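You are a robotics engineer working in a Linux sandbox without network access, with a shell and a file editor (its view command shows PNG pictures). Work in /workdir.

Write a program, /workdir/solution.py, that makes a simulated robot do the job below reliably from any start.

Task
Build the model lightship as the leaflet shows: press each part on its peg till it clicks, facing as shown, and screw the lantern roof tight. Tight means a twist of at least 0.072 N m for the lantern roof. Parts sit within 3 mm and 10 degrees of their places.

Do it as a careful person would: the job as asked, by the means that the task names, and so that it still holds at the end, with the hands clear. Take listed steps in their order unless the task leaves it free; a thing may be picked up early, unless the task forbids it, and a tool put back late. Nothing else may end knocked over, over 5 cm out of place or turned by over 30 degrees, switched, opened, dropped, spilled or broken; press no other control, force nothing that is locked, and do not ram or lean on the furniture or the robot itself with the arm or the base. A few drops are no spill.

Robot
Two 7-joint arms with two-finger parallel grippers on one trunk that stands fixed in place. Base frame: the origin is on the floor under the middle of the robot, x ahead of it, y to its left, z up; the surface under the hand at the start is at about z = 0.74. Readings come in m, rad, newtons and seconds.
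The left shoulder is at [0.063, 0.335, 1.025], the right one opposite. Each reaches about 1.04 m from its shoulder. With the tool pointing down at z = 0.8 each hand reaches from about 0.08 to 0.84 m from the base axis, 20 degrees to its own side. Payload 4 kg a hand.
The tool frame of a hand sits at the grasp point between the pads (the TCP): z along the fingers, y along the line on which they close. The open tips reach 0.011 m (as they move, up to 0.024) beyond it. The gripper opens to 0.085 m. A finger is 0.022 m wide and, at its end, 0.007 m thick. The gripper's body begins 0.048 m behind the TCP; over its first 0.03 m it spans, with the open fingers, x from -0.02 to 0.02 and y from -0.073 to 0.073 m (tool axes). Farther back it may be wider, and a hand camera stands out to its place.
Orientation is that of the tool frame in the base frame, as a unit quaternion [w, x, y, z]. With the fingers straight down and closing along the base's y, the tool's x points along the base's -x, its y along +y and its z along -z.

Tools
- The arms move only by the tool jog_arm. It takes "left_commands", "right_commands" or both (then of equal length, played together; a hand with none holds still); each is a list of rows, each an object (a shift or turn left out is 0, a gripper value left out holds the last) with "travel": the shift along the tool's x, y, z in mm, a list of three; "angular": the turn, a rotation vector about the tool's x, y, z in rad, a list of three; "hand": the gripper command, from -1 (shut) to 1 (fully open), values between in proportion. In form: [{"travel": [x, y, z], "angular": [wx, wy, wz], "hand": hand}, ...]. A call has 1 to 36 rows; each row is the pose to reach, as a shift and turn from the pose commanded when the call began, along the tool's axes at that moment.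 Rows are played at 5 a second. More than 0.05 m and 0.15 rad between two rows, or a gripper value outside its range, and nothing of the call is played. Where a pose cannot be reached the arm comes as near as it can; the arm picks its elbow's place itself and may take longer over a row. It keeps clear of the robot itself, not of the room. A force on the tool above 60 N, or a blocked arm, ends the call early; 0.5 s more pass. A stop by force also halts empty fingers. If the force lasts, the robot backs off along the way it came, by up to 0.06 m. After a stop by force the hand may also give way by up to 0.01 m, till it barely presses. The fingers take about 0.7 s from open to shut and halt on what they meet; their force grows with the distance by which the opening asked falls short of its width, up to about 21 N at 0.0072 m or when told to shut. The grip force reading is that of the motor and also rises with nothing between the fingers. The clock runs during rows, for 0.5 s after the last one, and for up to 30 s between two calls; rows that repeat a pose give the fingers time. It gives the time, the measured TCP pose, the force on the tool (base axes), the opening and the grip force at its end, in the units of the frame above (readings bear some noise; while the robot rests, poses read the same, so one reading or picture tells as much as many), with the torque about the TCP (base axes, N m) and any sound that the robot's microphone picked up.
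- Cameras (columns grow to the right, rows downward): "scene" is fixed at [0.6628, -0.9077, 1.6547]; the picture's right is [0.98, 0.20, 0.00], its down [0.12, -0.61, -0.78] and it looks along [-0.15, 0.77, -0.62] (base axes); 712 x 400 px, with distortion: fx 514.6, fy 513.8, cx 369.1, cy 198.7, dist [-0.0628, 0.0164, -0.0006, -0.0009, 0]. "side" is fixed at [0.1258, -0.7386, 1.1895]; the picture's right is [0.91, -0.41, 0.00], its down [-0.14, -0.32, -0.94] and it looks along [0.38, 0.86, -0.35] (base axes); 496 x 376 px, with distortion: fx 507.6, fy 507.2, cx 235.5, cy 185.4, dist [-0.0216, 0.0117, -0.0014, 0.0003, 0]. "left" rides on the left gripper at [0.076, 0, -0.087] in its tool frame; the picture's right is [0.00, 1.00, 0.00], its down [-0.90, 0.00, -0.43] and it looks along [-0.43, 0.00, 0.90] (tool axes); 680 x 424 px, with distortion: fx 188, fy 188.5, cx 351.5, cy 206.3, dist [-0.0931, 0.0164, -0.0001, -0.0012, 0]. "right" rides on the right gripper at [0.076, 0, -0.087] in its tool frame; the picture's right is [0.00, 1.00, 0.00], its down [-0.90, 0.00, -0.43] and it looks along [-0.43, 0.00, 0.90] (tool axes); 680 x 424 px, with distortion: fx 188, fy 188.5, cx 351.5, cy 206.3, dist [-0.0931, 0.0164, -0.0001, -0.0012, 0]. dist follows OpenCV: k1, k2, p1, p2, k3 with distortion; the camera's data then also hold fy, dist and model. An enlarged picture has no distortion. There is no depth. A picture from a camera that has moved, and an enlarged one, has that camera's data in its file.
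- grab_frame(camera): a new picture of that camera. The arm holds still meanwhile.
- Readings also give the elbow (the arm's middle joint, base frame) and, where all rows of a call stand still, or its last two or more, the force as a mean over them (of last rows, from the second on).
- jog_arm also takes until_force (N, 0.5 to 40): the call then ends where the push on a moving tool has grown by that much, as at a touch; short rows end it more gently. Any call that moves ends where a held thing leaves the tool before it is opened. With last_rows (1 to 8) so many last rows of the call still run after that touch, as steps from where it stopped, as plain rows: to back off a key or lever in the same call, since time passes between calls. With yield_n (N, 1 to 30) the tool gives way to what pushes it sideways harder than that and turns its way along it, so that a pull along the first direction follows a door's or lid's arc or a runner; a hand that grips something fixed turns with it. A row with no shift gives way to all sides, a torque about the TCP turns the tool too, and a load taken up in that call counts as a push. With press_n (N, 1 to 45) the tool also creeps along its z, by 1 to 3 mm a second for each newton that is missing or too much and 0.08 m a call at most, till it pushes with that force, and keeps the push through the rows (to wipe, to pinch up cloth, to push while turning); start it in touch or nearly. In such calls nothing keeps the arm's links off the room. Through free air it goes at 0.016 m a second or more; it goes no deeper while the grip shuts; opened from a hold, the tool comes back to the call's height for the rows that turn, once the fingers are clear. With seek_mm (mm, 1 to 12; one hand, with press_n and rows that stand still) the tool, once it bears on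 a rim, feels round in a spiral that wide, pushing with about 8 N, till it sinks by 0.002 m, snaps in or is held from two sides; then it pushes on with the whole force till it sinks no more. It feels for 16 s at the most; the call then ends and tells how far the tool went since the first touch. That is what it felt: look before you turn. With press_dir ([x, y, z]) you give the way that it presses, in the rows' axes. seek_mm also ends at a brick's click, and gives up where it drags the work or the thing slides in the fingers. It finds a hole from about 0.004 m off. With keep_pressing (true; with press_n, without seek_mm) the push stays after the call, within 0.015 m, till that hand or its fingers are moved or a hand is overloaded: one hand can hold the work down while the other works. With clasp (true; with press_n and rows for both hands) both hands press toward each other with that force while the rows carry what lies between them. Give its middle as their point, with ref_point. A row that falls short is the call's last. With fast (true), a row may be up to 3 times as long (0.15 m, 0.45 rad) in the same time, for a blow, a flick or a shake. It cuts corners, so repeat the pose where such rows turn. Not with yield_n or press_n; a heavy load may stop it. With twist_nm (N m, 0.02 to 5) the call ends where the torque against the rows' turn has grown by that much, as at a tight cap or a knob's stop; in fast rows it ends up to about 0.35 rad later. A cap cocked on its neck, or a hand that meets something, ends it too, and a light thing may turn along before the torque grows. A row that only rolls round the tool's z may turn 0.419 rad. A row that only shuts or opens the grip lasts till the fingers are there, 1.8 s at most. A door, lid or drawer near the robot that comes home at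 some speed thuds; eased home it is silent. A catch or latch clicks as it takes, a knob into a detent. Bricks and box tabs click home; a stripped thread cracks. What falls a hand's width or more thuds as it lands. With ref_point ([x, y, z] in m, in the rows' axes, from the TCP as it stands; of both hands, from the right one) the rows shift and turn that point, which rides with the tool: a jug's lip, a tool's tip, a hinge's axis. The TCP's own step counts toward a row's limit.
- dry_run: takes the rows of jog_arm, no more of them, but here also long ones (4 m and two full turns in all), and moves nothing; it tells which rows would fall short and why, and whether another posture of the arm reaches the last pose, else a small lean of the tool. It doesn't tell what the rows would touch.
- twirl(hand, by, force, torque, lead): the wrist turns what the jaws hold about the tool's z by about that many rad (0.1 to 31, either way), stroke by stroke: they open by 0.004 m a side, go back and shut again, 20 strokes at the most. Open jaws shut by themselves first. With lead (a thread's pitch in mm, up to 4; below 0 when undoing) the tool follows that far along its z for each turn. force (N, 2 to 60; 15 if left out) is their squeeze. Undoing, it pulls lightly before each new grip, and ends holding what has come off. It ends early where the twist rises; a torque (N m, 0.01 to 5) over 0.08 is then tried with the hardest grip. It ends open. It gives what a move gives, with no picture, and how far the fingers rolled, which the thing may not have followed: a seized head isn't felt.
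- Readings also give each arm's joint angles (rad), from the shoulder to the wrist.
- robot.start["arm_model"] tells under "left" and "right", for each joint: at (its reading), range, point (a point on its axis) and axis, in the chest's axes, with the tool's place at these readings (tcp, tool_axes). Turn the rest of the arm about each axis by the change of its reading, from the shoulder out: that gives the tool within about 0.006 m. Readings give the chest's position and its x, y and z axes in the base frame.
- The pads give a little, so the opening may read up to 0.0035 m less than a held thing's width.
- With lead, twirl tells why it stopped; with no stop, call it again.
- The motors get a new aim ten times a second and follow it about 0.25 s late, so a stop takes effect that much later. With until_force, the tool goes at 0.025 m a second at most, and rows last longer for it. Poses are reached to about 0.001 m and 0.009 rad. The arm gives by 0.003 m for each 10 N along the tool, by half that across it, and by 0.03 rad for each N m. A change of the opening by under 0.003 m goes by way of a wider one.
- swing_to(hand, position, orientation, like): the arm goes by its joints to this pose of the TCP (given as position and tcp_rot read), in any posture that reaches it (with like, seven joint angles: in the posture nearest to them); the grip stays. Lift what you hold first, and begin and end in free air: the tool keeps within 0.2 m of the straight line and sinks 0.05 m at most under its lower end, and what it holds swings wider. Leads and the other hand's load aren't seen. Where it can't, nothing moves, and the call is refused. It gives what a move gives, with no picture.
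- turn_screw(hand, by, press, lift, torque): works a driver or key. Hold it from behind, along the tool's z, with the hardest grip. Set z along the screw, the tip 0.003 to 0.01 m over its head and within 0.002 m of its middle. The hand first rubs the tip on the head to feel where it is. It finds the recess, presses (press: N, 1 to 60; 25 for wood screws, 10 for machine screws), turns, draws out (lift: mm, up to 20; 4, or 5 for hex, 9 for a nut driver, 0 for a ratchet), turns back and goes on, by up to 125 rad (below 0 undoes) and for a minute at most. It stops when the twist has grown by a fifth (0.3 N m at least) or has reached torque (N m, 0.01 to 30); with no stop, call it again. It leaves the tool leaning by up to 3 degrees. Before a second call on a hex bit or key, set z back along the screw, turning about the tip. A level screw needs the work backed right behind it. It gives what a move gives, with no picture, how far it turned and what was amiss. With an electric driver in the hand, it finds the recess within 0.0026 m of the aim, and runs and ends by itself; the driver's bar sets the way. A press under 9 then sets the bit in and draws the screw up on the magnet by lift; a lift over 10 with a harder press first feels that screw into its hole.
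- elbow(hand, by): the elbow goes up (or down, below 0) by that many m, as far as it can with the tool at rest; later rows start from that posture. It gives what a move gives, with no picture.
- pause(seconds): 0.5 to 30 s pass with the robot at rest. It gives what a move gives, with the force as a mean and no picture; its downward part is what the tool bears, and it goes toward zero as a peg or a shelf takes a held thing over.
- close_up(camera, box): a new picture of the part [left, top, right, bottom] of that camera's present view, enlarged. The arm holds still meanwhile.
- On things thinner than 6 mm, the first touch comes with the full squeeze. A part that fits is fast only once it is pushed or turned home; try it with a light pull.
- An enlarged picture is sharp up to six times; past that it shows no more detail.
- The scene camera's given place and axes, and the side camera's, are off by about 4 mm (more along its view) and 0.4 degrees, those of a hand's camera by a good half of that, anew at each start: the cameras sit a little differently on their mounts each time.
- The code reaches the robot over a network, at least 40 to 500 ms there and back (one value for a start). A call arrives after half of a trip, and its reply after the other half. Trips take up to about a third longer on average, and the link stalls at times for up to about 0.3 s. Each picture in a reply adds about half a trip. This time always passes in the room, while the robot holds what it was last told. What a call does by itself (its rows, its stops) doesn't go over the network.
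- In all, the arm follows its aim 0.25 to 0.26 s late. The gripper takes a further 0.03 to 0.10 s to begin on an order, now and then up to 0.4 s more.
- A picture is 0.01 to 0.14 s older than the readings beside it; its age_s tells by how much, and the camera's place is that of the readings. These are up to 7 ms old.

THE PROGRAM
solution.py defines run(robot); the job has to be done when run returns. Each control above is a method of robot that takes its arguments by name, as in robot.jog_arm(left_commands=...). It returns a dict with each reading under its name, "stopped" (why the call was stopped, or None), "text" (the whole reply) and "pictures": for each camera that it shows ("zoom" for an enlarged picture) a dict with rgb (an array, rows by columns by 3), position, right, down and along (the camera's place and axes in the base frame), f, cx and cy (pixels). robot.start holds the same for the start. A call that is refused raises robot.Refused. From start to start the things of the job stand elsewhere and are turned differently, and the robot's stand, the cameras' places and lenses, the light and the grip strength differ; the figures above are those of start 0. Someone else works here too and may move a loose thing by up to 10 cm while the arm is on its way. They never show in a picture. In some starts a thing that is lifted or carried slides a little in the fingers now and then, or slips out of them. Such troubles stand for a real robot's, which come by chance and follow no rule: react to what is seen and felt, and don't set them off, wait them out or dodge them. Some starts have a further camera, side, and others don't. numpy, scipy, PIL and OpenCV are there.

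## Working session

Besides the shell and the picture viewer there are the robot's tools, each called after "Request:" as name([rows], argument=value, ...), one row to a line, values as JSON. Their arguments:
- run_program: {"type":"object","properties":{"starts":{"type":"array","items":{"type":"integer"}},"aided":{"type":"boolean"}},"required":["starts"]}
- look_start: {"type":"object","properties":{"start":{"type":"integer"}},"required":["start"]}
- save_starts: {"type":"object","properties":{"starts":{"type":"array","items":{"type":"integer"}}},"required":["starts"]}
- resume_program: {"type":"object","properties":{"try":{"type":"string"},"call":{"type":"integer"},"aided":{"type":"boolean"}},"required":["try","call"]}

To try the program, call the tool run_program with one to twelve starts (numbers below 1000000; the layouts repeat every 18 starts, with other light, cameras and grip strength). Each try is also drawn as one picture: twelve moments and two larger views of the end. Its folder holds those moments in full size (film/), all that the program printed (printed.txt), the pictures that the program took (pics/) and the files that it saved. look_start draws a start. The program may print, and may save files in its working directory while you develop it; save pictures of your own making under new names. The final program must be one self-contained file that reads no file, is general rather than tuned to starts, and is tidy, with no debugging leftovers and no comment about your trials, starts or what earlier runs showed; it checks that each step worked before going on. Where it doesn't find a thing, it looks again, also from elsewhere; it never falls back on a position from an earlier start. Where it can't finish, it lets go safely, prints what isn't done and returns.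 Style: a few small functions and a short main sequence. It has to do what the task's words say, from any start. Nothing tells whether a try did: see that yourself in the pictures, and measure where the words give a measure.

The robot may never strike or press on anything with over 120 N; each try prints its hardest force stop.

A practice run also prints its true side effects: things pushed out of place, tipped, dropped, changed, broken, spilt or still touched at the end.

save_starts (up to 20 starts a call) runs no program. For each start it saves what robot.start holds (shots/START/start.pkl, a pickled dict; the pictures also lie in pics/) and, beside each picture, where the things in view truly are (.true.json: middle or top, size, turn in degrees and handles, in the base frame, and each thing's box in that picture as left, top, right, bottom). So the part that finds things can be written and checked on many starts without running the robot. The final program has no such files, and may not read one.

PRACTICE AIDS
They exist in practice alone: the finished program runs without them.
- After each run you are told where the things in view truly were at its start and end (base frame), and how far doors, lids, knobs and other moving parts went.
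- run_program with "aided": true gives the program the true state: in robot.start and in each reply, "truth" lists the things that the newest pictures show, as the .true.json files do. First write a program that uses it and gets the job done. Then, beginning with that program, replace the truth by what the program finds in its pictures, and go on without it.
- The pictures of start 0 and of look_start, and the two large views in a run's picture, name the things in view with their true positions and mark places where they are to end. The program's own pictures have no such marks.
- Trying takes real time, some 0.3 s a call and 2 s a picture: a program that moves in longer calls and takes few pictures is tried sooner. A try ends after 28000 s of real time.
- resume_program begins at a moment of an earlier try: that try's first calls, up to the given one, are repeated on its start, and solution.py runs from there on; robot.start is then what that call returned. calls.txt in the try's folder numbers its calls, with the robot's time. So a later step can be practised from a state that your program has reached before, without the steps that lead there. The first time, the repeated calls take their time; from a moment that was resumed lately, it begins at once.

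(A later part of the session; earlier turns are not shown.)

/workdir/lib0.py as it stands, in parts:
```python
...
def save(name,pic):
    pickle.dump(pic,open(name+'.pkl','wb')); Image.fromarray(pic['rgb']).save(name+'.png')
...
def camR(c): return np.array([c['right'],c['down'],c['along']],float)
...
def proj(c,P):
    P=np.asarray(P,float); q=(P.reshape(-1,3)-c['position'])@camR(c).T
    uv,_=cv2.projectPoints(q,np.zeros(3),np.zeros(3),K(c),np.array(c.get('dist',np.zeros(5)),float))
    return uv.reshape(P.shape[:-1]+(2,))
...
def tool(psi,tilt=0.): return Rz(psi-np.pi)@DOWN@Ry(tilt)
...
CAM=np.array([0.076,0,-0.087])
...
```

```bash
cd /workdir; cat > ba.py <<'EOF'
import sys
from lib0 import *
from scipy.optimize import least_squares
np.set_printoptions(suppress=True,linewidth=200,precision=3)
D=pickle.load(open(sys.argv[1],'rb'))
H=np.array(eval(sys.argv[2]))
S=0.00025; N=560
def ortho(c,z):
    g=(np.arange(N)-N/2)*S
    X,Y=np.meshgrid(H[0]+g,H[1]+0.12+g,indexing='ij')
    q=(np.stack([X,Y,0*X+z],-1)-c['position'])@camR(c).T
    u=(q[...,0]/q[...,2]*c['f']+c['cx']).astype('f4'); v=(q[...,1]/q[...,2]*c['f']+c['cy']).astype('f4')
    return cv2.remap(c['rgb'],u,v,cv2.INTER_CUBIC),u,v
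O=[ortho(d[2],0.79) for d in D]
def prep(im):
    g=cv2.cvtColor(im,cv2.COLOR_RGB2GRAY).astype('f4'); return cv2.GaussianBlur(g,(0,0),1.0)-cv2.GaussianBlur(g,(0,0),12)
ref=prep(O[0][0]); obs=[]
im0=O[0][0].astype(int)
deck=((im0[...,0]>im0[...,2]+35)&(im0[...,1]>0.65*im0[...,0])).astype('f4'); deck=cv2.blur(deck,(81,81))>0.985
pts=[(i,j) for i in range(70,N-70,20) for j in range(70,N-70,20) if deck[i,j]]
print(len(pts))
for k,(im,u,v) in enumerate(O):
    g=prep(im)
    for n,(i,j) in enumerate(pts):
        if im[i-30:i+31,j-30:j+31].sum(-1).min()==0: continue
        r=cv2.matchTemplate(g[i-65:i+66,j-65:j+66],ref[i-30:i+31,j-30:j+31],cv2.TM_CCOEFF_NORMED)
        a,b=np.unravel_index(r.argmax(),r.shape)
        if r[a,b]<0.6 or min(a,b)==0 or max(a,b)==70: continue
        da=0.5*(r[a-1,b]-r[a+1,b])/(r[a-1,b]-2*r[a,b]+r[a+1,b]); db=0.5*(r[a,b-1]-r[a,b+1])/(r[a,b-1]-2*r[a,b]+r[a,b+1])
        ii,jj=i+a-35+da,j+b-35+db
        obs.append((k,n,*proj(D[k][2],[H[0]+(ii-N/2)*S,H[1]+0.12+(jj-N/2)*S,0.79])))
obs=np.array(obs); print(np.bincount(obs[:,0].astype(int)))
def ground(x,k,uv,per):
    c=D[k][2]; Rc=camR(c)
    d=np.c_[(uv[:,0]-c['cx'])/c['f'],(uv[:,1]-c['cy'])/c['f'],np.ones(len(uv))]
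    d=Rot.from_rotvec(x[3:6]*1e-3).apply(d)@Rc; p=c['position']+x[:3]*1e-3@Rc
    if per is not None: p=p+per[:3]*1e-3; d=Rot.from_rotvec(per[3:]*1e-3).apply(d)
    return (p+d*((0.79+x[6]*1e-3-p[2])/d[:,2])[:,None])[:,:2]*1000
def res(x,free):
    G=np.zeros((len(obs),2))
    for k in range(len(D)):
        m=obs[:,0]==k
        if m.any(): G[m]=ground(x,k,obs[m,2:],x[7+6*k:13+6*k] if free else None)
    n=obs[:,1].astype(int); M=np.stack([np.bincount(n,G[:,a])/np.maximum(1,np.bincount(n)) for a in (0,1)],1)
    r=G-M[n]
    return r
s=least_squares(lambda x:res(x,0).ravel(),np.zeros(7),loss='soft_l1',f_scale=0.1); print('mount',s.x,'tool axes',tool(0).T@(s.x[:3]@camR(D[0][2])))
r=res(s.x,0)
for k,d in enumerate(D):
    m=obs[:,0]==k; c=d[2]; Rn=tool(d[5],d[6])
    print(d[0],(1000*(d[4]-D[12][4])).round(1),d[5],d[6],'resid',np.median(r[m],0),(r[m]-np.median(r[m],0)).std(0),' meas-cmd',((d[3]['left_position']-d[4])*1000).round(1),((d[7]['left_position']-d[4])*1000).round(1),'cam',((c['position']-Rn@CAM-d[4])*1000).round(1))
EOF
python3 ba.py runs/007_start0/data.pkl "[0.554,0.11]"; python3 ba.py runs/007_start14/data.pkl "[0.507,0.128]"
```

```text
137
[137 137 137 137 137 137 134 134 125 121 137 137 137 137 137 137 137 137 137 137 137 137 137 137 137 137 137 137]
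mount [-1.341 -2.235  0.185 -3.765  0.059  3.417 -0.697] tool axes [ 1.936 -1.339  1.134]
cal [0. 0. 0.] 0 0 resid [-0.052 -0.018] [0.005 0.033]  meas-cmd [-1.9 -0.3 -0.7] [-1.8  0.  -0.3] cam [-1.8  0.2 -1. ]
cal [60.  0.  0.] 0 0 resid [0.179 0.052] [0.007 0.151]  meas-cmd [-0.2  1.2  0.8] [-0.4  1.2  1. ] cam [0.  1.5 0. ]
cal [-50.   0.   0.] 0 0 resid [ 0.08  -0.048] [0.018 0.045]  meas-cmd [-2.2  0.4  0.3] [-1.8  0.4  0.2] cam [-2.3  0.8  0. ]
cal [ 0. 70.  0.] 0 0 resid [0.073 0.175] [0.025 0.186]  meas-cmd [-1.1 -1.5 -0.8] [-1.1 -2.  -0.5] cam [-0.9 -1.2 -1.3]
cal [  0. -70.   0.] 0 0 resid [-0.016  0.261] [0.011 0.049]  meas-cmd [-1.3  0.4  0.4] [-1.2  0.6  0.7] cam [-1.4  0.9  0.5]
cal [ 0.  0. 80.] 0 0 resid [-0.148 -0.141] [0.01  0.074]  meas-cmd [-0.   2.6  0. ] [ 0.1  2.3 -0.2] cam [-0.   3.2 -0.4]
cal [ 60. -50.   0.] 1.2 0 resid [0.07  0.224] [0.008 0.125]  meas-cmd [ 0.3  1.4 -1.6] [ 0.2  1.5 -1.3] cam [ 0.4  2.  -2.1]
cal [ 90. -40.   0.] 2.2 0 resid [-0.06   0.057] [0.026 0.128]  meas-cmd [0.5 0.1 0.1] [0.4 0.  0.4] cam [ 0.6  0.6 -0.4]
cal [60. 50.  0.] -1.2 0 resid [-0.03   0.045] [0.009 0.044]  meas-cmd [-0.8  1.4  0. ] [-0.6  1.4  0.3] cam [-1.1  1.8 -0.4]
cal [90. 40.  0.] -2.4 0 resid [ 0.309 -0.13 ] [0.035 0.113]  meas-cmd [ 0.4 -0.2  1.4] [ 0.4 -0.2  1.6] cam [0.8 0.5 1.1]
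cal [ 20.   0. -10.] 0 0.35 resid [ 0.04  -0.156] [0.022 0.146]  meas-cmd [-0.1  0.5  0.5] [-0.1  0.2  0.7] cam [-0.3  0.6  0.3]
cal [20.  0. 10.] 0 -0.35 resid [ 0.034 -0.502] [0.02  0.053]  meas-cmd [-0.2  0.4  0.3] [-0.2  0.4  0.2] cam [-0.3  0.3  0.3]
cal [0. 0. 0.] 0 0 resid [-0.025 -0.022] [0.017 0.073]  meas-cmd [-0.6  0.3  1.4] [-0.5  0.3  1. ] cam [-1.   0.8  0.9]
step [0.5 0.  0. ] 0 0 resid [0.008 0.221] [0.011 0.062]  meas-cmd [0.1 0.4 1. ] [-0.   0.3  1. ] cam [-0.3  1.1  0.6]
step [1. 0. 0.] 0 0 resid [-0.038  0.084] [0.009 0.028]  meas-cmd [-0.5  0.4  1. ] [-0.5  0.4  1. ] cam [-0.9  1.   0.7]
step [2. 0. 0.] 0 0 resid [0.063 0.008] [0.028 0.203]  meas-cmd [-0.2 -0.2 -0.4] [-0.2 -0.2 -0.2] cam [-0.6  0.  -0.6]
step [1.5 0.  0. ] 0 0 resid [0.014 0.141] [0.013 0.043]  meas-cmd [0.1 0.9 0. ] [0.2 0.8 0. ] cam [-0.3  1.2 -0.1]
step [1. 0. 0.] 0 0 resid [-0.03  0.1 ] [0.008 0.03 ]  meas-cmd [-0.7  0.6  0. ] [-0.7  0.6 -0.1] cam [-0.8  0.9 -0.1]
step [0. 0. 0.] 0 0 resid [-0.034 -0.068] [0.011 0.023]  meas-cmd [-0.6  0.3  0.1] [-0.5  0.3  0. ] cam [-0.8  0.6 -0.1]
step [0.  0.5 0. ] 0 0 resid [-0.05  -0.151] [0.009 0.025]  meas-cmd [-0.5 -0.2  0. ] [-0.5 -0.2  0. ] cam [-0.8  0.1 -0.2]
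step [0. 1. 0.] 0 0 resid [0.013 0.022] [0.009 0.054]  meas-cmd [-0.7  0.3  0.1] [-0.7  0.3  0. ] cam [-0.9  0.6 -0.2]
step [0. 2. 0.] 0 0 resid [-0.024 -0.076] [0.013 0.037]  meas-cmd [-0.8  0.4 -0.1] [-0.8  0.3 -0.1] cam [-1.2  0.6 -0.1]
step [0.  1.5 0. ] 0 0 resid [-0.037 -0.043] [0.008 0.032]  meas-cmd [-0.8  0.9 -0.1] [-0.8  0.8 -0.1] cam [-1.2  1.1 -0.2]
step [0. 0. 0.] 0 0 resid [0.051 0.29 ] [0.034 0.189]  meas-cmd [-0.5 -0.1  0.1] [-0.5  0.   0.1] cam [-0.6  0.5 -0.5]
step [ 0.  0. -5.] 0 0 resid [0.043 0.156] [0.031 0.145]  meas-cmd [-0.5 -0.1 -0.2] [-0.3 -0.1  0.1] cam [-0.8  0.5 -0.8]
step [  0.   0. -10.] 0 0 resid [-0.033 -0.015] [0.014 0.066]  meas-cmd [-0.2 -0.3 -0.4] [-0.2 -0.3 -0.2] cam [-0.4  0.4 -0.7]
step [  0.   0. -20.] 0 0 resid [-0.301 -0.221] [0.014 0.084]  meas-cmd [ 0.3 -0.2 -0.9] [ 0.3 -0.2 -0.6] cam [-0.3  0.3 -0.9]
step [0. 0. 0.] 0 0 resid [-0.098 -0.034] [0.007 0.044]  meas-cmd [-0.2  0.   0. ] [-0.2  0.   0. ] cam [-0.6  0.5 -0.1]
124
[124 124 124 124 124 124 123 123 114 113 124 124 124 124 124 124 124 124 124 124 124 124 124 124 124 124 124 124]
mount [-0.036  0.501 -3.995  3.858 -3.754 -1.052 -0.094] tool axes [ 1.267 -0.035 -3.822]
cal [0. 0. 0.] 0 0 resid [-0.011  0.016] [0.033 0.035]  meas-cmd [ 0.7  0.2 -1.1] [ 0.8  0.3 -0.8] cam [ 0.3  0.7 -1. ]
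cal [60.  0.  0.] 0 0 resid [0.026 0.099] [0.035 0.041]  meas-cmd [0.9 0.7 0.1] [0.7 0.5 0.3] cam [ 0.5  1.1 -0.1]
cal [-50.   0.   0.] 0 0 resid [0.132 0.014] [0.039 0.031]  meas-cmd [-0.4 -0.3 -0.6] [ 0.1 -0.2 -0.6] cam [-1.1  0.1 -0.5]
cal [ 0. 70.  0.] 0 0 resid [-0.032  0.052] [0.028 0.031]  meas-cmd [ 0.5  0.8 -0.4] [ 0.3  0.5 -0.2] cam [-0.1  1.  -0.8]
cal [  0. -70.   0.] 0 0 resid [-0.007  0.306] [0.029 0.047]  meas-cmd [-0.4  0.3  0.4] [-0.3  0.5  0.7] cam [-1.   0.8  0.3]
cal [ 0.  0. 80.] 0 0 resid [-0.069 -0.008] [0.03  0.029]  meas-cmd [0.4 0.1 0.8] [ 0.3 -0.1  0.6] cam [-0.4  0.6  0.6]
cal [ 60. -50.   0.] 1.2 0 resid [-0.003 -0.056] [0.519 0.283]  meas-cmd [ 0.3 -0.2 -0.2] [ 0.2 -0.1  0. ] cam [ 0.6 -0.4 -0.1]
cal [ 90. -40.   0.] 2.2 0 resid [0.114 0.109] [0.039 0.107]  meas-cmd [ 0.2  0.4 -0.3] [0.2 0.  0.1] cam [ 0.4  0.1 -0.3]
cal [60. 50.  0.] -1.2 0 resid [ 0.33  -0.138] [0.542 0.517]  meas-cmd [-0.3 -0.5  0.2] [-0.3 -0.5  0.2] cam [-0.3 -0.3  0. ]
cal [90. 40.  0.] -2.4 0 resid [-0.043 -0.037] [0.022 0.045]  meas-cmd [ 0.2 -0.2 -0.1] [ 0.1 -0.1  0. ] cam [ 0.   0.3 -0.5]
cal [ 20.   0. -10.] 0 0.35 resid [ 0.134 -0.067] [0.034 0.039]  meas-cmd [0.1 0.2 0.4] [0.1 0.3 0.2] cam [-0.4  0.3  0.1]
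cal [20.  0. 10.] 0 -0.35 resid [0.126 0.095] [0.029 0.032]  meas-cmd [0.  0.1 0.3] [0.  0.  0.2] cam [-0.4  0.4  0.6]
cal [0. 0. 0.] 0 0 resid [0.051 0.051] [0.028 0.028]  meas-cmd [-0.9 -0.6 -0.1] [-0.7 -0.6 -0.3] cam [-1.1 -0.1 -0.4]
step [0.5 0.  0. ] 0 0 resid [-0.054 -0.136] [0.031 0.032]  meas-cmd [-0.2  0.  -0.3] [-0.2  0.  -0.2] cam [-0.8  0.4 -0.5]
step [1. 0. 0.] 0 0 resid [-0.053 -0.114] [0.028 0.025]  meas-cmd [-0.7  0.  -0.3] [-0.7  0.  -0.3] cam [-1.3  0.4 -0.5]
step [2. 0. 0.] 0 0 resid [ 0.098 -0.067] [0.032 0.041]  meas-cmd [-0.5  0.  -0.3] [-0.4  0.  -0.2] cam [-0.8  0.3 -0.5]
step [1.5 0.  0. ] 0 0 resid [ 0.052 -0.058] [0.03 0.03]  meas-cmd [ 0.1  0.  -0.3] [ 0.1  0.  -0.3] cam [-0.3  0.3 -0.5]
step [1. 0. 0.] 0 0 resid [ 0.05  -0.046] [0.029 0.029]  meas-cmd [ 0.6  0.  -0.3] [ 0.6  0.  -0.3] cam [ 0.2  0.3 -0.5]
step [0. 0. 0.] 0 0 resid [0.143 0.077] [0.029 0.027]  meas-cmd [ 0.  -0.1 -0.2] [ 0.   0.  -0.3] cam [-0.1  0.6 -0.4]
step [0.  0.5 0. ] 0 0 resid [0.039 0.075] [0.033 0.038]  meas-cmd [ 0.  -0.5 -0.3] [ 0.  -0.5 -0.3] cam [-0.2  0.1 -0.4]
step [0. 1. 0.] 0 0 resid [-0.279 -0.141] [0.031 0.039]  meas-cmd [ 0.2  0.6 -0.3] [ 0.2  0.6 -0.3] cam [-0.4  0.8 -0.4]
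step [0. 2. 0.] 0 0 resid [-0.28  -0.166] [0.035 0.039]  meas-cmd [ 0.2 -0.4 -0.2] [ 0.2 -0.4 -0.3] cam [-0.4 -0.2 -0.4]
step [0.  1.5 0. ] 0 0 resid [-0.189 -0.143] [0.029 0.031]  meas-cmd [ 0.2  0.1 -0.2] [ 0.2  0.1 -0.2] cam [-0.3  0.3 -0.5]
step [0. 0. 0.] 0 0 resid [-0.119 -0.079] [0.032 0.029]  meas-cmd [ 0.1  0.  -0.1] [ 0.1  0.1 -0.1] cam [-0.4  0.4 -0.5]
step [ 0.  0. -5.] 0 0 resid [-0.002 -0.098] [0.034 0.033]  meas-cmd [ 0.5 -0.1 -0.1] [ 0.4 -0.1  0. ] cam [ 0.   0.4 -0.2]
step [  0.   0. -10.] 0 0 resid [-0.044  0.087] [0.029 0.03 ]  meas-cmd [0.  0.1 0.6] [0.  0.1 0.7] cam [-0.6  0.6  0.2]
step [  0.   0. -20.] 0 0 resid [-0.091  0.235] [0.032 0.036]  meas-cmd [-0.4  0.2 -0.6] [-0.1  0.1 -0.3] cam [-0.6  0.7 -0.8]
step [0. 0. 0.] 0 0 resid [0.004 0.109] [0.028 0.027]  meas-cmd [ 0.1  0.2 -0.8] [ 0.1  0.2 -1. ] cam [ 0.   0.7 -1.2]
```

```bash
mkdir -p /workdir/src; cd /workdir; cat > src/a_geom.py <<'EOF'
import cv2
import numpy as np
from scipy.spatial import ConvexHull
from scipy.spatial.transform import Rotation

MM = 0.001
TABLE = 0.74


# ---------------------------------------------------------------- poses

def pose(position=(0, 0, 0), turn=(0, 0, 0)):
    """A 4x4 pose from a position and a rotation vector or matrix."""
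    T = np.eye(4)
    T[:3, :3] = turn if np.ndim(turn) == 2 else Rotation.from_rotvec(turn).as_matrix()
    T[:3, 3] = position
    return T


def upright(position, yaw=0.0):
    return pose(position, (0, 0, yaw))


def apply(T, points):
    return np.asarray(points) @ T[:3, :3].T + T[:3, 3]


def inverse(T):
    return pose(-T[:3, :3].T @ T[:3, 3], T[:3, :3].T)


def rotvec(T):
    return Rotation.from_matrix(T[:3, :3]).as_rotvec()


def yaw_of(T):
    return np.arctan2(T[1, 0], T[0, 0])


def lean_of(T):
    return np.arccos(np.clip(T[2, 2], -1, 1))


def wrap(angle, period=2 * np.pi):
    return (angle + period / 2) % period - period / 2


def nudged(T, step):
    """T shifted by step[:3] and turned about its own origin by step[3:] (base axes)."""
    return pose(T[:3, 3] + step[:3], pose(turn=step[3:])[:3, :3] @ T[:3, :3])


# ---------------------------------------------------------------- shapes (sizes in mm)

def lathe(colour, *profile, at=(0, 0, 0), axis="z", sides=32):
    """A convex solid of revolution from (radius, height) pairs."""
    a = np.arange(sides) * 2 * np.pi / sides
    points = np.vstack([np.c_[r * np.cos(a), r * np.sin(a), np.full(sides, h)] for r, h in profile])
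    return colour, np.roll(points, {"z": 0, "x": 1, "y": 2}[axis], axis=1) + at


def block(colour, length, width, low, high, at=(0, 0), corner=0.0, bevel=0.0):
    """A box with rounded upright corners and a bevelled top."""
    a = np.concatenate([np.linspace(0, np.pi / 2, 5) + k * np.pi / 2 for k in range(4)])
    signs = np.repeat([[1, 1], [-1, 1], [-1, -1], [1, -1]], 5, axis=0)
    rings = [np.c_[signs * (np.array([length, width]) / 2 - corner - inset) + corner * np.c_[np.cos(a), np.sin(a)] + at,
                   np.full(20, z)] for inset, z in ((0, low), (0, high - bevel), (bevel, high))]
    return colour, np.vstack(rings)


def slab(colour, *layers):
    """A convex solid through (half outline, height) layers, mirrored about its long axis."""
    return colour, np.array([(x, side * y, z) for outline, z in layers for x, y in outline for side in (1, -1)], float)


class Shape:
    """Coloured convex solids, with points on their edges and faces to compare with pictures."""

    def __init__(self, *solids):
        edges, skin, planes, self.colours, self.firsts = [], [], [], [], []
        self.corners = np.vstack([points for _, points in solids]) * MM
        for colour, points in solids:
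            hull = ConvexHull(points * MM)
            edges.append(self.edge_points(hull))
            skin.append(self.skin_points(hull))
            self.colours += [colour] * len(skin[-1])
            if colour != "glass":
                self.firsts.append(sum(map(len, planes)))
                planes.append(np.unique(hull.equations.round(7), axis=0))
        self.edges, self.skin, self.colours = np.vstack(edges), np.vstack(skin), np.array(self.colours)
        self.planes = np.vstack(planes) if planes else None
        self.low, self.high = self.corners.min(0), self.corners.max(0)
        self.middle, self.radius = (self.low + self.high) / 2, np.linalg.norm(self.high - self.low) / 2

    @staticmethod
    def edge_points(hull):
        """Rows of point, direction and the normals of the two faces that meet there."""
        rows = []
        for i, corners in enumerate(hull.simplices):
            for k, j in enumerate(hull.neighbors[i]):
                normals = hull.equations[[i, j], :3]
                if j > i and normals[0] @ normals[1] < 0.9999:
                    a, b = hull.points[np.delete(corners, k)]
                    length = np.linalg.norm(b - a)
                    count = int(np.ceil(length / (1.2 * MM)))
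                    rows += [np.r_[a + (b - a) * (n + 0.5) / count, (b - a) / length, normals.ravel()]
                             for n in range(count)]
        return np.array(rows)

    @staticmethod
    def skin_points(hull):
        """Rows of point and normal, spread evenly over the faces."""
        corners = hull.points[hull.simplices]
        areas = np.cumsum(np.linalg.norm(np.cross(corners[:, 1] - corners[:, 0], corners[:, 2] - corners[:, 0]), axis=1))
        count = int(np.clip(areas[-1] / 2 / (2 * MM) ** 2, 8, 1500))
        faces = np.searchsorted(areas, (np.arange(count) + 0.5) / count * areas[-1])
        shares = np.random.default_rng(0).dirichlet([1, 1, 1], count)
        return np.c_[np.einsum("nk,nkj->nj", shares, corners[faces]), hull.equations[faces, :3]]

    def hides(self, points, eye, grow=-0.2 * MM):
        """Which points lie in or behind this shape as seen from the eye (all in its own frame)."""
        if self.planes is None or not len(points):
            return np.zeros(len(points), bool)
        depth = points @ self.planes[:, :3].T + self.planes[:, 3] - grow
        rate = (eye - points) @ self.planes[:, :3].T + 1e-12
        enter = np.maximum.reduceat(np.where(rate < 0, -depth / rate, 0), self.firsts, axis=1)
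        leave = np.minimum.reduceat(np.where(rate > 0, -depth / rate, 1), self.firsts, axis=1)
        return (np.maximum(enter, 0) < np.minimum(leave, 1)).any(1)

    def outline(self, eye, most):
        """Points and directions on the outline and the sharp edges that the eye sees."""
        e = self.edges
        front = [np.einsum("ij,ij->i", eye - e[:, :3], e[:, k:k + 3]) > 0 for k in (6, 9)]
        sharp = np.einsum("ij,ij->i", e[:, 6:9], e[:, 9:]) < 0.6
        e = thinned(e[(front[0] != front[1]) | (front[0] & sharp)], 2 * most)
        return thinned(e[~self.hides(e[:, :3], eye)], most)

    def faces(self, eye, most):
        """Points on the faces that the eye sees, and their colours."""
        sight = eye - self.skin[:, :3]
        facing = np.einsum("ij,ij->i", sight, self.skin[:, 3:]) / np.linalg.norm(sight, axis=1)
        chosen = thinned(np.flatnonzero(facing > 0.1 + 0.8 * (np.arange(len(facing)) * 0.618 % 1)), 2 * most)
        chosen = thinned(chosen[~self.hides(self.skin[chosen, :3], eye, -0.05 * MM)], most)
        return self.skin[chosen, :3], self.colours[chosen]


def thinned(rows, most):
    return rows if len(rows) <= most else rows[np.linspace(0, len(rows) - 1, most).astype(int)]
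EOF
cat > src/c_fit.py <<'EOF'


# ---------------------------------------------------------------- fitting shapes to pictures

class View:
    """An enlarged (undistorted) picture and the pose of the camera that took it."""

    def __init__(self, picture, mount=np.eye(4)):
        u, _, vt = np.linalg.svd(np.array([picture["right"], picture["down"], picture["along"]], float).T)
        self.given = pose(picture["position"], u @ vt)
        self.camera = self.given @ mount
        self.f, self.centre = picture["f"], np.array([picture["cx"], picture["cy"]])
        self.rgb = np.asarray(picture["rgb"])
        self.size = np.array(self.rgb.shape[1::-1])
        tone = np.sqrt(cv2.GaussianBlur(self.rgb.astype(np.float32), (0, 0), 0.9) / 255)
        self.tone = cv2.transform(tone, np.array([[0.33, 0.34, 0.33], [1.0, -1.0, 0], [0.4, 0.4, -0.8]]))

    @property
    def eye(self):
        return self.camera[:3, 3]

    def pixels(self, points):
        q = apply(inverse(self.camera), points)
        return q[..., :2] / np.maximum(q[..., 2:], 1e-4) * self.f + self.centre

    def on_plane(self, pixels, z):
        q = (np.asarray(pixels, float) - self.centre) / self.f
        ray = np.concatenate([q, np.ones_like(q[..., :1])], -1) @ self.camera[:3, :3].T
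        return self.eye + ray * ((z - self.eye[2]) / ray[..., 2:])

    def scale(self, point):
        """Pixels to a metre at that point."""
        return self.f / max(apply(inverse(self.camera), point)[2], 0.01)

    def shows(self, pixels, margin=2):
        return ((pixels > margin) & (pixels < self.size - 1 - margin)).all(-1)


def sample(image, pixels):
    pixels = pixels.astype(np.float32)
    return cv2.remap(image, pixels[..., 0], pixels[..., 1], cv2.INTER_LINEAR, borderMode=cv2.BORDER_REPLICATE)


def seen_edges(view, shape, T, covers=(), most=500):
    """The shape's edge points that the view shows: base points, pixels and normals in the picture."""
    edges = shape.outline(apply(inverse(T), view.eye), most)
    points, along = apply(T, edges[:, :3]), edges[:, 3:6] @ T[:3, :3].T
    pixels = view.pixels(points)
    ahead = view.pixels(points + MM * along) - pixels
    length = np.linalg.norm(ahead, axis=1)
    keep = view.shows(pixels) & (length > 0.15 * np.median(length))
    for cover, place in covers:
        local = inverse(place)
        keep[keep] = ~cover.hides(apply(local, points[keep]), apply(local, view.eye), 0.4 * MM)
    return points[keep], pixels[keep], (ahead[keep] / length[keep, None])[:, ::-1] * [1, -1]


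def edge_offsets(view, pixels, normals, reach):
    """How far along each normal the picture's nearest clear edge lies, and how clear it is (0 to 1)."""
    steps = np.arange(-np.ceil(reach) - 2, np.ceil(reach) + 3)
    along = normals[:, None, ::-1] * [1, -1]
    lines = pixels[:, None] + steps[:, None] * normals[:, None]
    tone = sum(sample(view.tone, lines + k * along) for k in (-1.2, 0, 1.2)) / 3
    slope = np.linalg.norm(tone[:, 2:] - tone[:, :-2], axis=2) / 2
    before, here, after = slope[:, :-2], slope[:, 1:-1], slope[:, 2:]
    merit = np.sqrt(here) * (here >= np.maximum(before, after)) * np.exp(-(steps[2:-2] / reach) ** 2)
    best = np.arange(len(pixels)), merit.argmax(1)
    bend = np.minimum(before[best] - 2 * here[best] + after[best], -1e-9)
    offsets = steps[2:-2][best[1]] + np.clip((before[best] - after[best]) / (2 * bend), -0.5, 0.5)
    return offsets, (merit[best] > 0) * here[best] ** 2 / (here[best] ** 2 + 0.008 ** 2)


def edge_rows(view, shape, T, reach, covers=()):
    """For each edge point: its offset (m), its weight, and the point and push that would cancel it."""
    points, pixels, normals = seen_edges(view, shape, T, covers)
    if not len(points):
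        return np.zeros(0), np.zeros(0), points, points
    scale = view.scale(np.median(points, axis=0))
    reach = max(reach * scale, 2.0)
    offsets, clear = edge_offsets(view, pixels, normals, reach)
    q = apply(inverse(view.camera), points)
    pushes = np.c_[normals, -np.einsum("ij,ij->i", normals, q[:, :2] / q[:, 2:])] * view.f / q[:, 2:] / scale
    weights = clear / (1 + (offsets / (0.45 * reach)) ** 2) ** 2
    return offsets / scale, weights, points, pushes @ view.camera[:3, :3].T


def levers(points, pushes, origin):
    return np.c_[pushes, np.cross(points - origin, pushes)]


EDGE_NOISE = 0.4 * MM
STANDING = np.array([10 * MM, 10 * MM, 0.1 * MM, 0.001, 0.001, 0.5])


def fit(views, shape, T, slack=STANDING, reach=2 * MM, covers=(), rounds=12, prior=None):
    """Move a shape onto the edges in the views; slack is how far it may be off (base axes)."""
    prior = T if prior is None else prior
    for span in np.geomspace(reach, 0.25 * MM, rounds):
        drift = np.r_[T[:3, 3] - prior[:3, 3], rotvec(T @ inverse(prior))]
        H, g = np.diag(slack ** -2.0), -drift / slack ** 2
        for view in views:
            offsets, weights, points, pushes = edge_rows(view, shape, T, span, covers)
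            J = levers(points, pushes, T[:3, 3])
            H, g = H + J.T * weights @ J / EDGE_NOISE ** 2, g + J.T @ (weights * offsets) / EDGE_NOISE ** 2
        T = nudged(T, np.linalg.solve(H, g))
    return T


def support(views, shape, T, covers=()):
    """The share of the shape's edges that the views bear out."""
    weights = np.concatenate([edge_rows(view, shape, T, 0.3 * MM, covers)[1] for view in views])
    return weights.sum() / max(len(weights), 30)
EOF
cat > dev.py <<'EOF'
import glob,pickle,json,os,sys,time
from PIL import Image
for f in sorted(glob.glob('/workdir/src/*.py')): exec(compile(open(f).read(),f,'exec'))
np.set_printoptions(suppress=True,linewidth=200,precision=3)
def draw(view,items,covers=(),up=1):
    im=cv2.resize(view.rgb,None,fx=up,fy=up,interpolation=cv2.INTER_CUBIC) if up!=1 else view.rgb.copy()
    for k,(shape,T) in enumerate(items):
        _,px,nn=seen_edges(view,shape,T,covers,1500)
        for p in px: cv2.circle(im,tuple(int(v) for v in ((p+.5)*up-.5)*16),14,[(255,0,255),(0,255,255),(255,255,0)][k%3],-1,cv2.LINE_AA,4)
    return im
def sheet(ims,out='/workdir/v/t.png',cols=3,scale=1):
    ims=[cv2.resize(i,None,fx=scale,fy=scale,interpolation=cv2.INTER_AREA) if scale!=1 else i for i in ims]
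    h=max(i.shape[0] for i in ims); w=max(i.shape[1] for i in ims)
    W=np.zeros((h*((len(ims)+cols-1)//cols),w*cols,3),'u1')
    for k,i in enumerate(ims): W[h*(k//cols):h*(k//cols)+i.shape[0],w*(k%cols):w*(k%cols)+i.shape[1]]=i
    Image.fromarray(W).save(out)
def L(f): return pickle.load(open(f,'rb'))
def orthoim(v,x,y,z,half,S,yaw=0):
    n=np.arange(-int(half[0]/S),int(half[0]/S)+1)*S; m=np.arange(-int(half[1]/S),int(half[1]/S)+1)*S
    X,Y=np.meshgrid(n,-m)
    P=apply(upright((x,y,z),yaw),np.stack([X,Y,0*X],-1))
    px=v.pixels(P).astype('f4')
    return cv2.remap(v.rgb,px[...,0],px[...,1],cv2.INTER_CUBIC)
def grid(im,S,step=0.005):
    im=im.copy(); h,w=im.shape[:2]; cx,cy=(w-1)/2,(h-1)/2
    for k in range(-100,101):
        x=int(round(cx+k*step/S)); y=int(round(cy-k*step/S))
        if 0<=x<w:
            im[:,x]=im[:,x]*0.7+(75 if k%2==0 else 30)
            if k%2==0: cv2.putText(im,str(round(k*step*1000)),(x+2,12),0,0.38,(255,255,0))
        if 0<=y<h:
            im[y]=im[y]*0.7+(75 if k%2==0 else 30)
            if k%2==0: cv2.putText(im,str(round(k*step*1000)),(2,y-2),0,0.38,(255,255,0))
    return im
M0L=pose(np.array([-1.341,-2.235,0.185])*1e-3,np.array([-3.765,0.059,3.417])*1e-3)
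EOF
python3 -c "
from dev import *
V=[View(L(f'runs/004_start0/z{i}.pkl'),M0L) for i in range(4)]
S=0.00027
ims=[orthoim(v,0.554,0.11,0.7895,(0.215,0.07),S,np.radians(-88)) for v in V]
W=np.zeros_like(ims[0])
for i in (1,2,0,3):
    m=cv2.erode((ims[i].sum(-1)>0).astype('u1'),np.ones((5,5)))>0; W[m]=ims[i][m]
D=L('runs/006_start0/data.pkl')
W2=orthoim(View(D[4][2],M0L),0.554,0.11,0.7895,(0.215,0.07),S,np.radians(-88))
sheet([grid(W,S),grid(W2,S)],cols=1)
"
```

```text
(no output)
```

View /workdir/v/t.png

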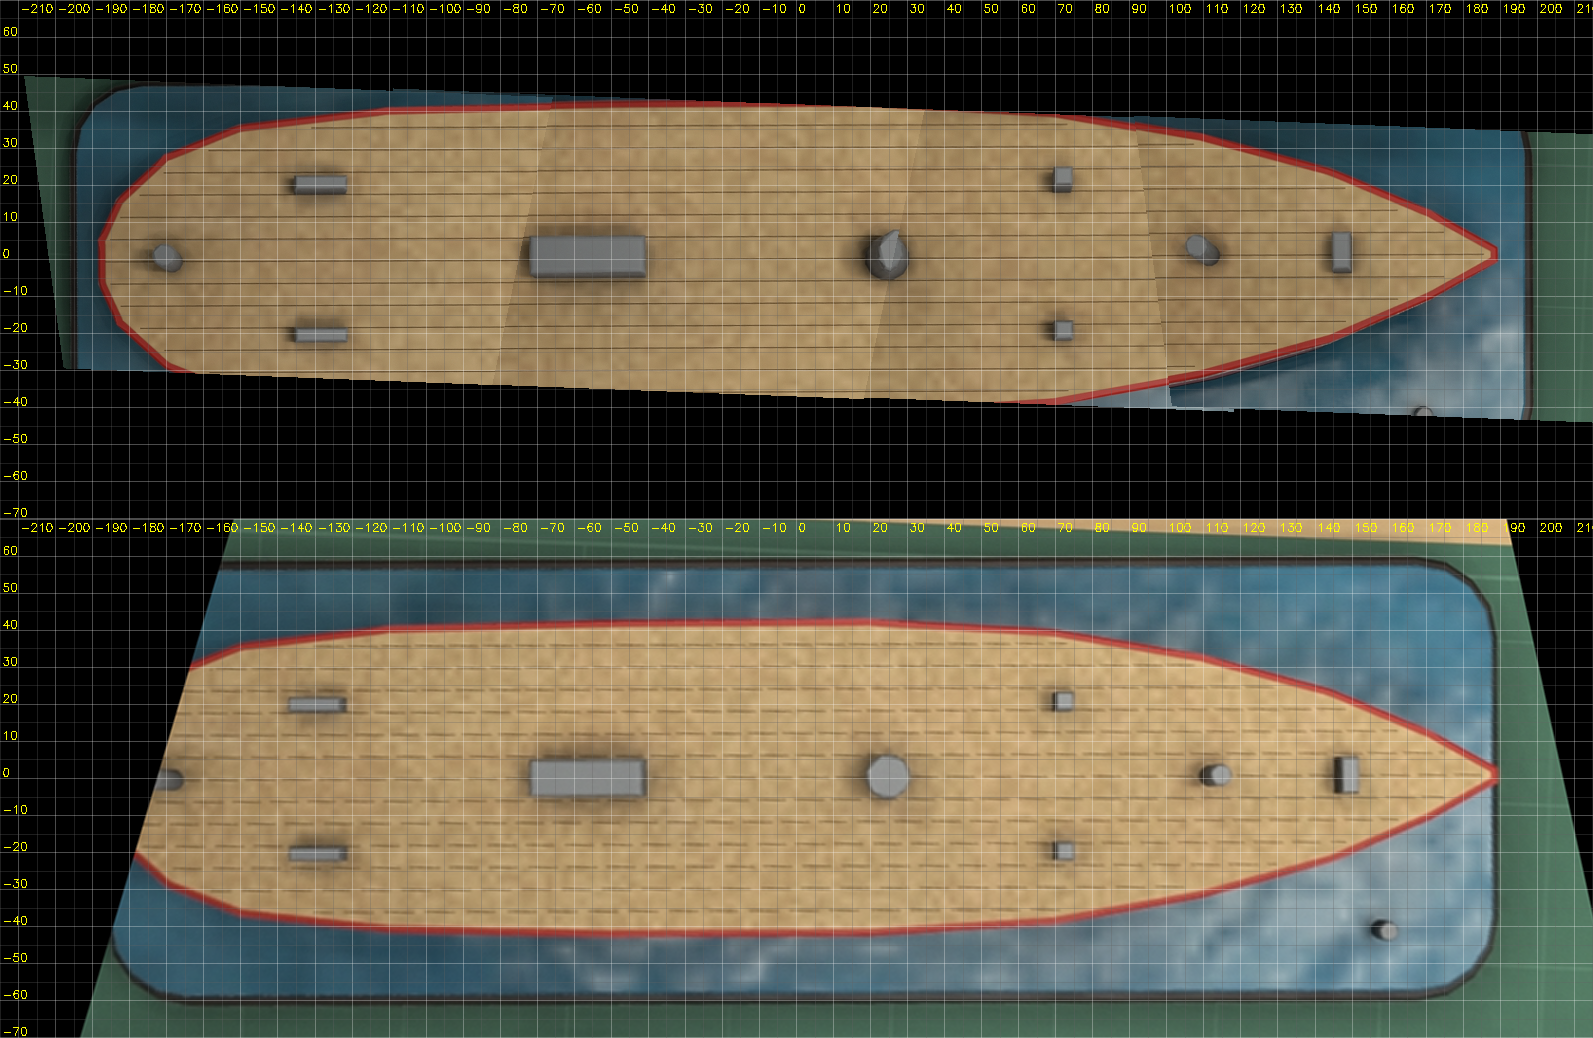

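```bash
cd /workdir; cat > pfit.py <<'EOF'
from dev import *
from scipy.spatial import cKDTree
def pfit(make,p,views,T,free=None,slack=np.array([.01,.01,.01,1e-4,1e-4,.5]),iters=6,reach0=1.5e-3,perview=0,covers=(),verbose=True,sig=1.0):
    p=dict(p); free=[k for k in p if k[0]!='_'] if free is None else free; p0=dict(p)
    Ts=[T]*len(views)
    for it,reach in enumerate(np.geomspace(reach0,0.3e-3,iters)):
        sh=make(**p)
        if not perview:
            T=fit(views,sh,T,slack,reach,covers,rounds=4); Ts=[T]*len(views)
        else: Ts=[fit([v],sh,t,slack,reach,covers,rounds=4) for v,t in zip(views,Ts)]
        M=[]
        for v,t in zip(views,Ts):
            pts,px,nn=seen_edges(v,sh,t,covers,1500)
            if len(pts)==0: M.append(None); continue
            sc=v.scale(np.median(pts,0)); r=max(reach*sc,2)
            off,cl=edge_offsets(v,px,nn,r); w=cl/(1+(off/(0.45*r))**2)**2
            q=apply(inverse(v.camera),pts)
            pushes=(np.c_[nn,-np.einsum('ij,ij->i',nn,q[:,:2]/q[:,2:])]*v.f/q[:,2:]/sc)@v.camera[:3,:3].T
            M.append((px,nn,off/sc*1e3,w,sc,levers(pts,pushes,t[:3,3])))
        cols=[]
        for k in free:
            s2=make(**{**p,k:p[k]+0.1}); col=[]
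            for v,t,m in zip(views,Ts,M):
                if m is None: continue
                _,px2,n2=seen_edges(v,s2,t,(),9000)
                d,i=cKDTree(px2).query(m[0],k=4)
                dots=np.einsum('ikj,ij->ik',n2[i],m[1]); dist=np.einsum('ikj,ikj->ik',px2[i]-m[0][:,None],n2[i])*np.sign(dots)/m[4]*1e3/0.1
                cost=np.abs(dist)*0.3+d/m[4]*1e3+(np.abs(dots)<0.97)*100; b=cost.argmin(1); x=dist[np.arange(len(b)),b]
                col.append(np.where(np.abs(x)<2,x,0))
            cols.append(np.concatenate(col))
        M=[m for m in M if m is not None]
        Jp=np.vstack([m[5] for m in M])*np.minimum(slack,0.01)*1e3
        if perview:
            from scipy.linalg import block_diag
            Jp=block_diag(*[m[5]*np.minimum(slack,0.01)*1e3 for m in M])
        J=np.c_[np.array(cols).T,Jp]; w=np.concatenate([m[3] for m in M]); r=np.concatenate([m[2] for m in M])
        H=J.T*w@J/0.16+np.diag([1/sig**2]*len(free)+[1]*Jp.shape[1]); g=J.T@(w*r)/0.16
        g[:len(free)]-=np.array([p[k]-p0[k] for k in free])/sig**2*0.3
        d=np.linalg.solve(H,g)
        for k,x in zip(free,d): p[k]+=float(np.clip(x,-1.5,1.5))
    sh=make(**p)
    Ts=[fit([v],sh,t,slack,0.4e-3,covers,rounds=4) for v,t in zip(views,Ts)] if perview else [fit(views,sh,T,slack,0.5e-3,covers,rounds=4)]*len(views)
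    if verbose: print({k:round(v,2) for k,v in p.items()},'\n   pose',Ts[0][:3,3]*1000,np.degrees(yaw_of(Ts[0])).round(2),'support',[round(support([v],sh,t,covers),2) for v,t in zip(views,Ts)])
    return p,sh,Ts
EOF
cat > fitparts.py <<'EOF'
from pfit import *
truth=json.load(open('shots/0/pics/000_scene.true.json'))['things'][1:]+[dict(name='buoy',centre=[0.4105,-0.1925,0.75],yaw=0)]
def views(i):
    t=truth[i]; n=t['name'].replace(' ','_')
    return [View(L(f),M0L if t['centre'][1]>0.1 else np.eye(4)) for f in sorted(glob.glob(f'runs/005_start0/{n}{i}_?.pkl'))],upright([*t['centre'][:2],0.74],np.radians(t['yaw']))
P={}
P[1]=(lambda r0,z0,r,z1,r1,h,rh:Shape(lathe('y',(r0,0),(r,z0),(r,z1),(r1,h)),lathe('k',(rh,h-1),(rh,h+.02))),dict(r0=5,z0=3.5,r=7.5,z1=15,r1=5,h=19,rh=2.1))
P[15]=(lambda r,z0,r1,z1,r2,h:Shape(lathe('y',(r,0),(r,z0),(r1,z1)),lathe('k',(r2,z1-1),(r2,h))),dict(r=9,z0=10,r1=3,z1=26,r2=2.6,h=30))
P[13]=(lambda r,z0,r1,z1,r2,h:Shape(lathe('y',(r,0),(r,z0),(r1,z1)),lathe('k',(r1,z1),(r2,h))),dict(r=14.8,z0=8,r1=4,z1=18,r2=3,h=24))
P[2]=(lambda r,ri,h:Shape(lathe('glass',(r,0),(r,h)),lathe('glass',(ri,h-.1),(ri,h))),dict(r=12.2,ri=10.8,h=26))
P[10]=(lambda r0,r,z0,ri,h:Shape(lathe('y',(r0,0),(r,h)),lathe('k',(r+.02,z0),(r+.02,h-.3)),lathe('k',(ri,h-1),(ri,h+.02))),dict(r0=9.5,r=9,z0=34,ri=7.5,h=42))
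P[12]=(lambda r0,r1,z1,za,zb,rp,zp,rr,h:Shape(lathe('r',(r0,0),(r1,z1)),lathe('w',(r0+(r1-r0)*za/z1+.05,za),(r0+(r1-r0)*zb/z1+.05,zb)),lathe('g',(rp,z1),(rp,zp)),lathe('g',(rr,zp),(rr,h))),dict(r0=15,r1=10,z1=66,za=24,zb=44,rp=4.5,zp=72,rr=1.9,h=107))
P[14]=(lambda r0,z0,r1,za,zb,rl,r2,h:Shape(lathe('r',(r0,0),(r0,z0)),lathe('w',(r1,z0),(r2,h)),lathe('g',(rl,za),(rl,zb))),dict(r0=7,z0=18,r1=3,za=78,zb=84,rl=5.5,r2=2,h=108))
def head(rs,zs,zc,x0,r0,x1,r1,x2,r2,x3,r3): return Shape(lathe('w',(rs,0),(rs,zs)),lathe('w',(r0,x0),(r1,x1),(r2,x2),axis='x',at=(0,0,zc)),lathe('w',(r2,x2),(r3,x3),axis='x',at=(0,0,zc)))
P[7]=(head,dict(rs=6.5,zs=24,zc=26,x0=-6.5,r0=3,x1=-3,r1=6,x2=2,r2=6.3,x3=7.5,r3=8))
P[8]=P[7]
P[11]=(lambda rs,zs,zc,x0,r0,x1,r1,x2,r2,x3,r3:Shape(lathe('w',(rs,0),(rs,zs)),lathe('w',(r0,-x0),(r1,-x1),(r2,-x2),axis='x',at=(0,0,zc)),lathe('w',(r2,-x2),(r3,-x3),axis='x',at=(0,0,zc))),dict(rs=6.5,zs=22,zc=26,x0=-6.5,r0=3,x1=-3,r1=5.5,x2=6,r2=6,x3=12.5,r3=9))
P[9]=(lambda a,b,z,A,B,h:Shape(block('b',a,b,0,z,corner=2),block('w',A,B,z,h,corner=1)),dict(a=24,b=32,z=20,A=26,B=34,h=22))
P[4]=(lambda a,b,z,zc,r,w,rd,re,ye,yi:Shape(block('b',a,b,0,z,corner=3),lathe('k',(r-1,-w),(r,-w+1),(r,w-1),(r-1,w),axis='y',at=(0,0,zc)),lathe('k',(rd,-yi),(rd,yi),axis='y',at=(0,0,zc)),lathe('k',(rd,yi),(re,ye),axis='y',at=(0,0,zc)),lathe('k',(rd,-yi),(re,-ye),axis='y',at=(0,0,zc))),dict(a=16,b=24,z=10,zc=14.5,r=6,w=2.5,rd=3,re=5,ye=12,yi=8))
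def boat(L,y1,y2,y3,y4,z,f,fy,h,tx,ty):
    o=[(s*x,y) for s in (1,-1) for x,y in ((L,y1),(L*.85,y2),(L*.55,y3),(L*.2,y4))]
    return Shape(slab('o',([(x*f/22,y*fy/8) for x,y in o],0),(o,z),([(x*tx/22,y*ty/8) for x,y in o],h)))
P[5]=(boat,dict(L=22.5,y1=1.5,y2=4.7,y3=7,y4=8,z=12,f=18,fy=5.5,h=15,tx=18,ty=2.5)); P[6]=P[5]
P[3]=(lambda a,b,z,A,B,h,x1,s1,h1,x2,r2,h2,x3,a3,b3,h3:Shape(block('w',a,b,0,z,corner=3),block('g',A,B,z,h,corner=3),block('p',s1,s1,h,h1,at=(x1,0),bevel=.6),lathe('p',(r2,h),(r2,h2-.8),(r2-.7,h2),at=(x2,0,0)),block('p',a3,b3,h,h3,at=(x3,0),bevel=.6)),dict(a=84,b=40,z=21,A=83,B=39,h=22,x1=-29,s1=5,h1=28,x2=-4,r2=4,h2=30,x3=24,a3=7,b3=11,h3=28))
ims=[]
for i in map(int,sys.argv[1:]):
    V,T=views(i); print(truth[i]['name'],truth[i]['centre'],truth[i]['yaw'])
    if i==14: T[2,3]=0.746
    sh=P[i][0](**P[i][1]); T=fit(V,sh,T,np.array([.01,.01,.003,1e-4,1e-4,.05]),5e-3)
    p,sh,Ts=pfit(*P[i],V,T,sig=2)
    row=[draw(v,[(sh,t)])[:,130:550] for v,t in zip(V,Ts)]; ims+=(row+[row[0]*0]*5)[:5]
sheet(ims,cols=5,scale=0.72)
EOF
time python3 fitparts.py 1 15 13 2 10
```

```text
beacon lens [0.488, -0.234, 0.749] -159.0
{'r0': 5.0, 'z0': 3.12, 'r': 7.2, 'z1': 15.41, 'r1': 4.93, 'h': 18.97, 'rh': 2.04} 
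   pose [ 488.166 -233.438  738.203] -156.7 support [np.float64(0.1), np.float64(0.16), np.float64(0.07), np.float64(0.12)]
buoy [0.4105, -0.1925, 0.75] 0
{'r': 8.91, 'z0': 10.24, 'r1': 2.97, 'z1': 28.39, 'r2': 2.92, 'h': 31.18} 
   pose [ 413.2   -194.     737.108] 5.28 support [np.float64(0.1), np.float64(0.08), np.float64(0.59), np.float64(0.11), np.float64(0.11)]
lantern roof [0.297, 0.114, 0.752] 37.0
{'r': 14.7, 'z0': 9.3, 'r1': 3.99, 'z1': 19.1, 'r2': 2.92, 'h': 24.07} 
   pose [297.321 115.186 739.159] 39.5 support [np.float64(0.45), np.float64(0.17), np.float64(0.3), np.float64(0.19), np.float64(0.22)]
lantern sleeve [0.403, 0.023, 0.753] -96.0
{'r': 12.12, 'ri': 11.06, 'h': 25.86} 
   pose [406.21   25.248 734.663] -92.83 support [np.float64(0.26), np.float64(0.26), np.float64(0.25), np.float64(0.14), np.float64(0.22)]
ship funnel [0.438, 0.379, 0.761] -124.0
{'r0': 9.28, 'r': 9.2, 'z0': 33.97, 'ri': 7.79, 'h': 41.65} 
   pose [438.612 379.722 739.147] -126.39 support [np.float64(0.22), np.float64(0.07), np.float64(0.28), np.float64(0.23), np.float64(0.27)]
real	0m22.476s
user	0m20.749s
sys	0m0.458s
```

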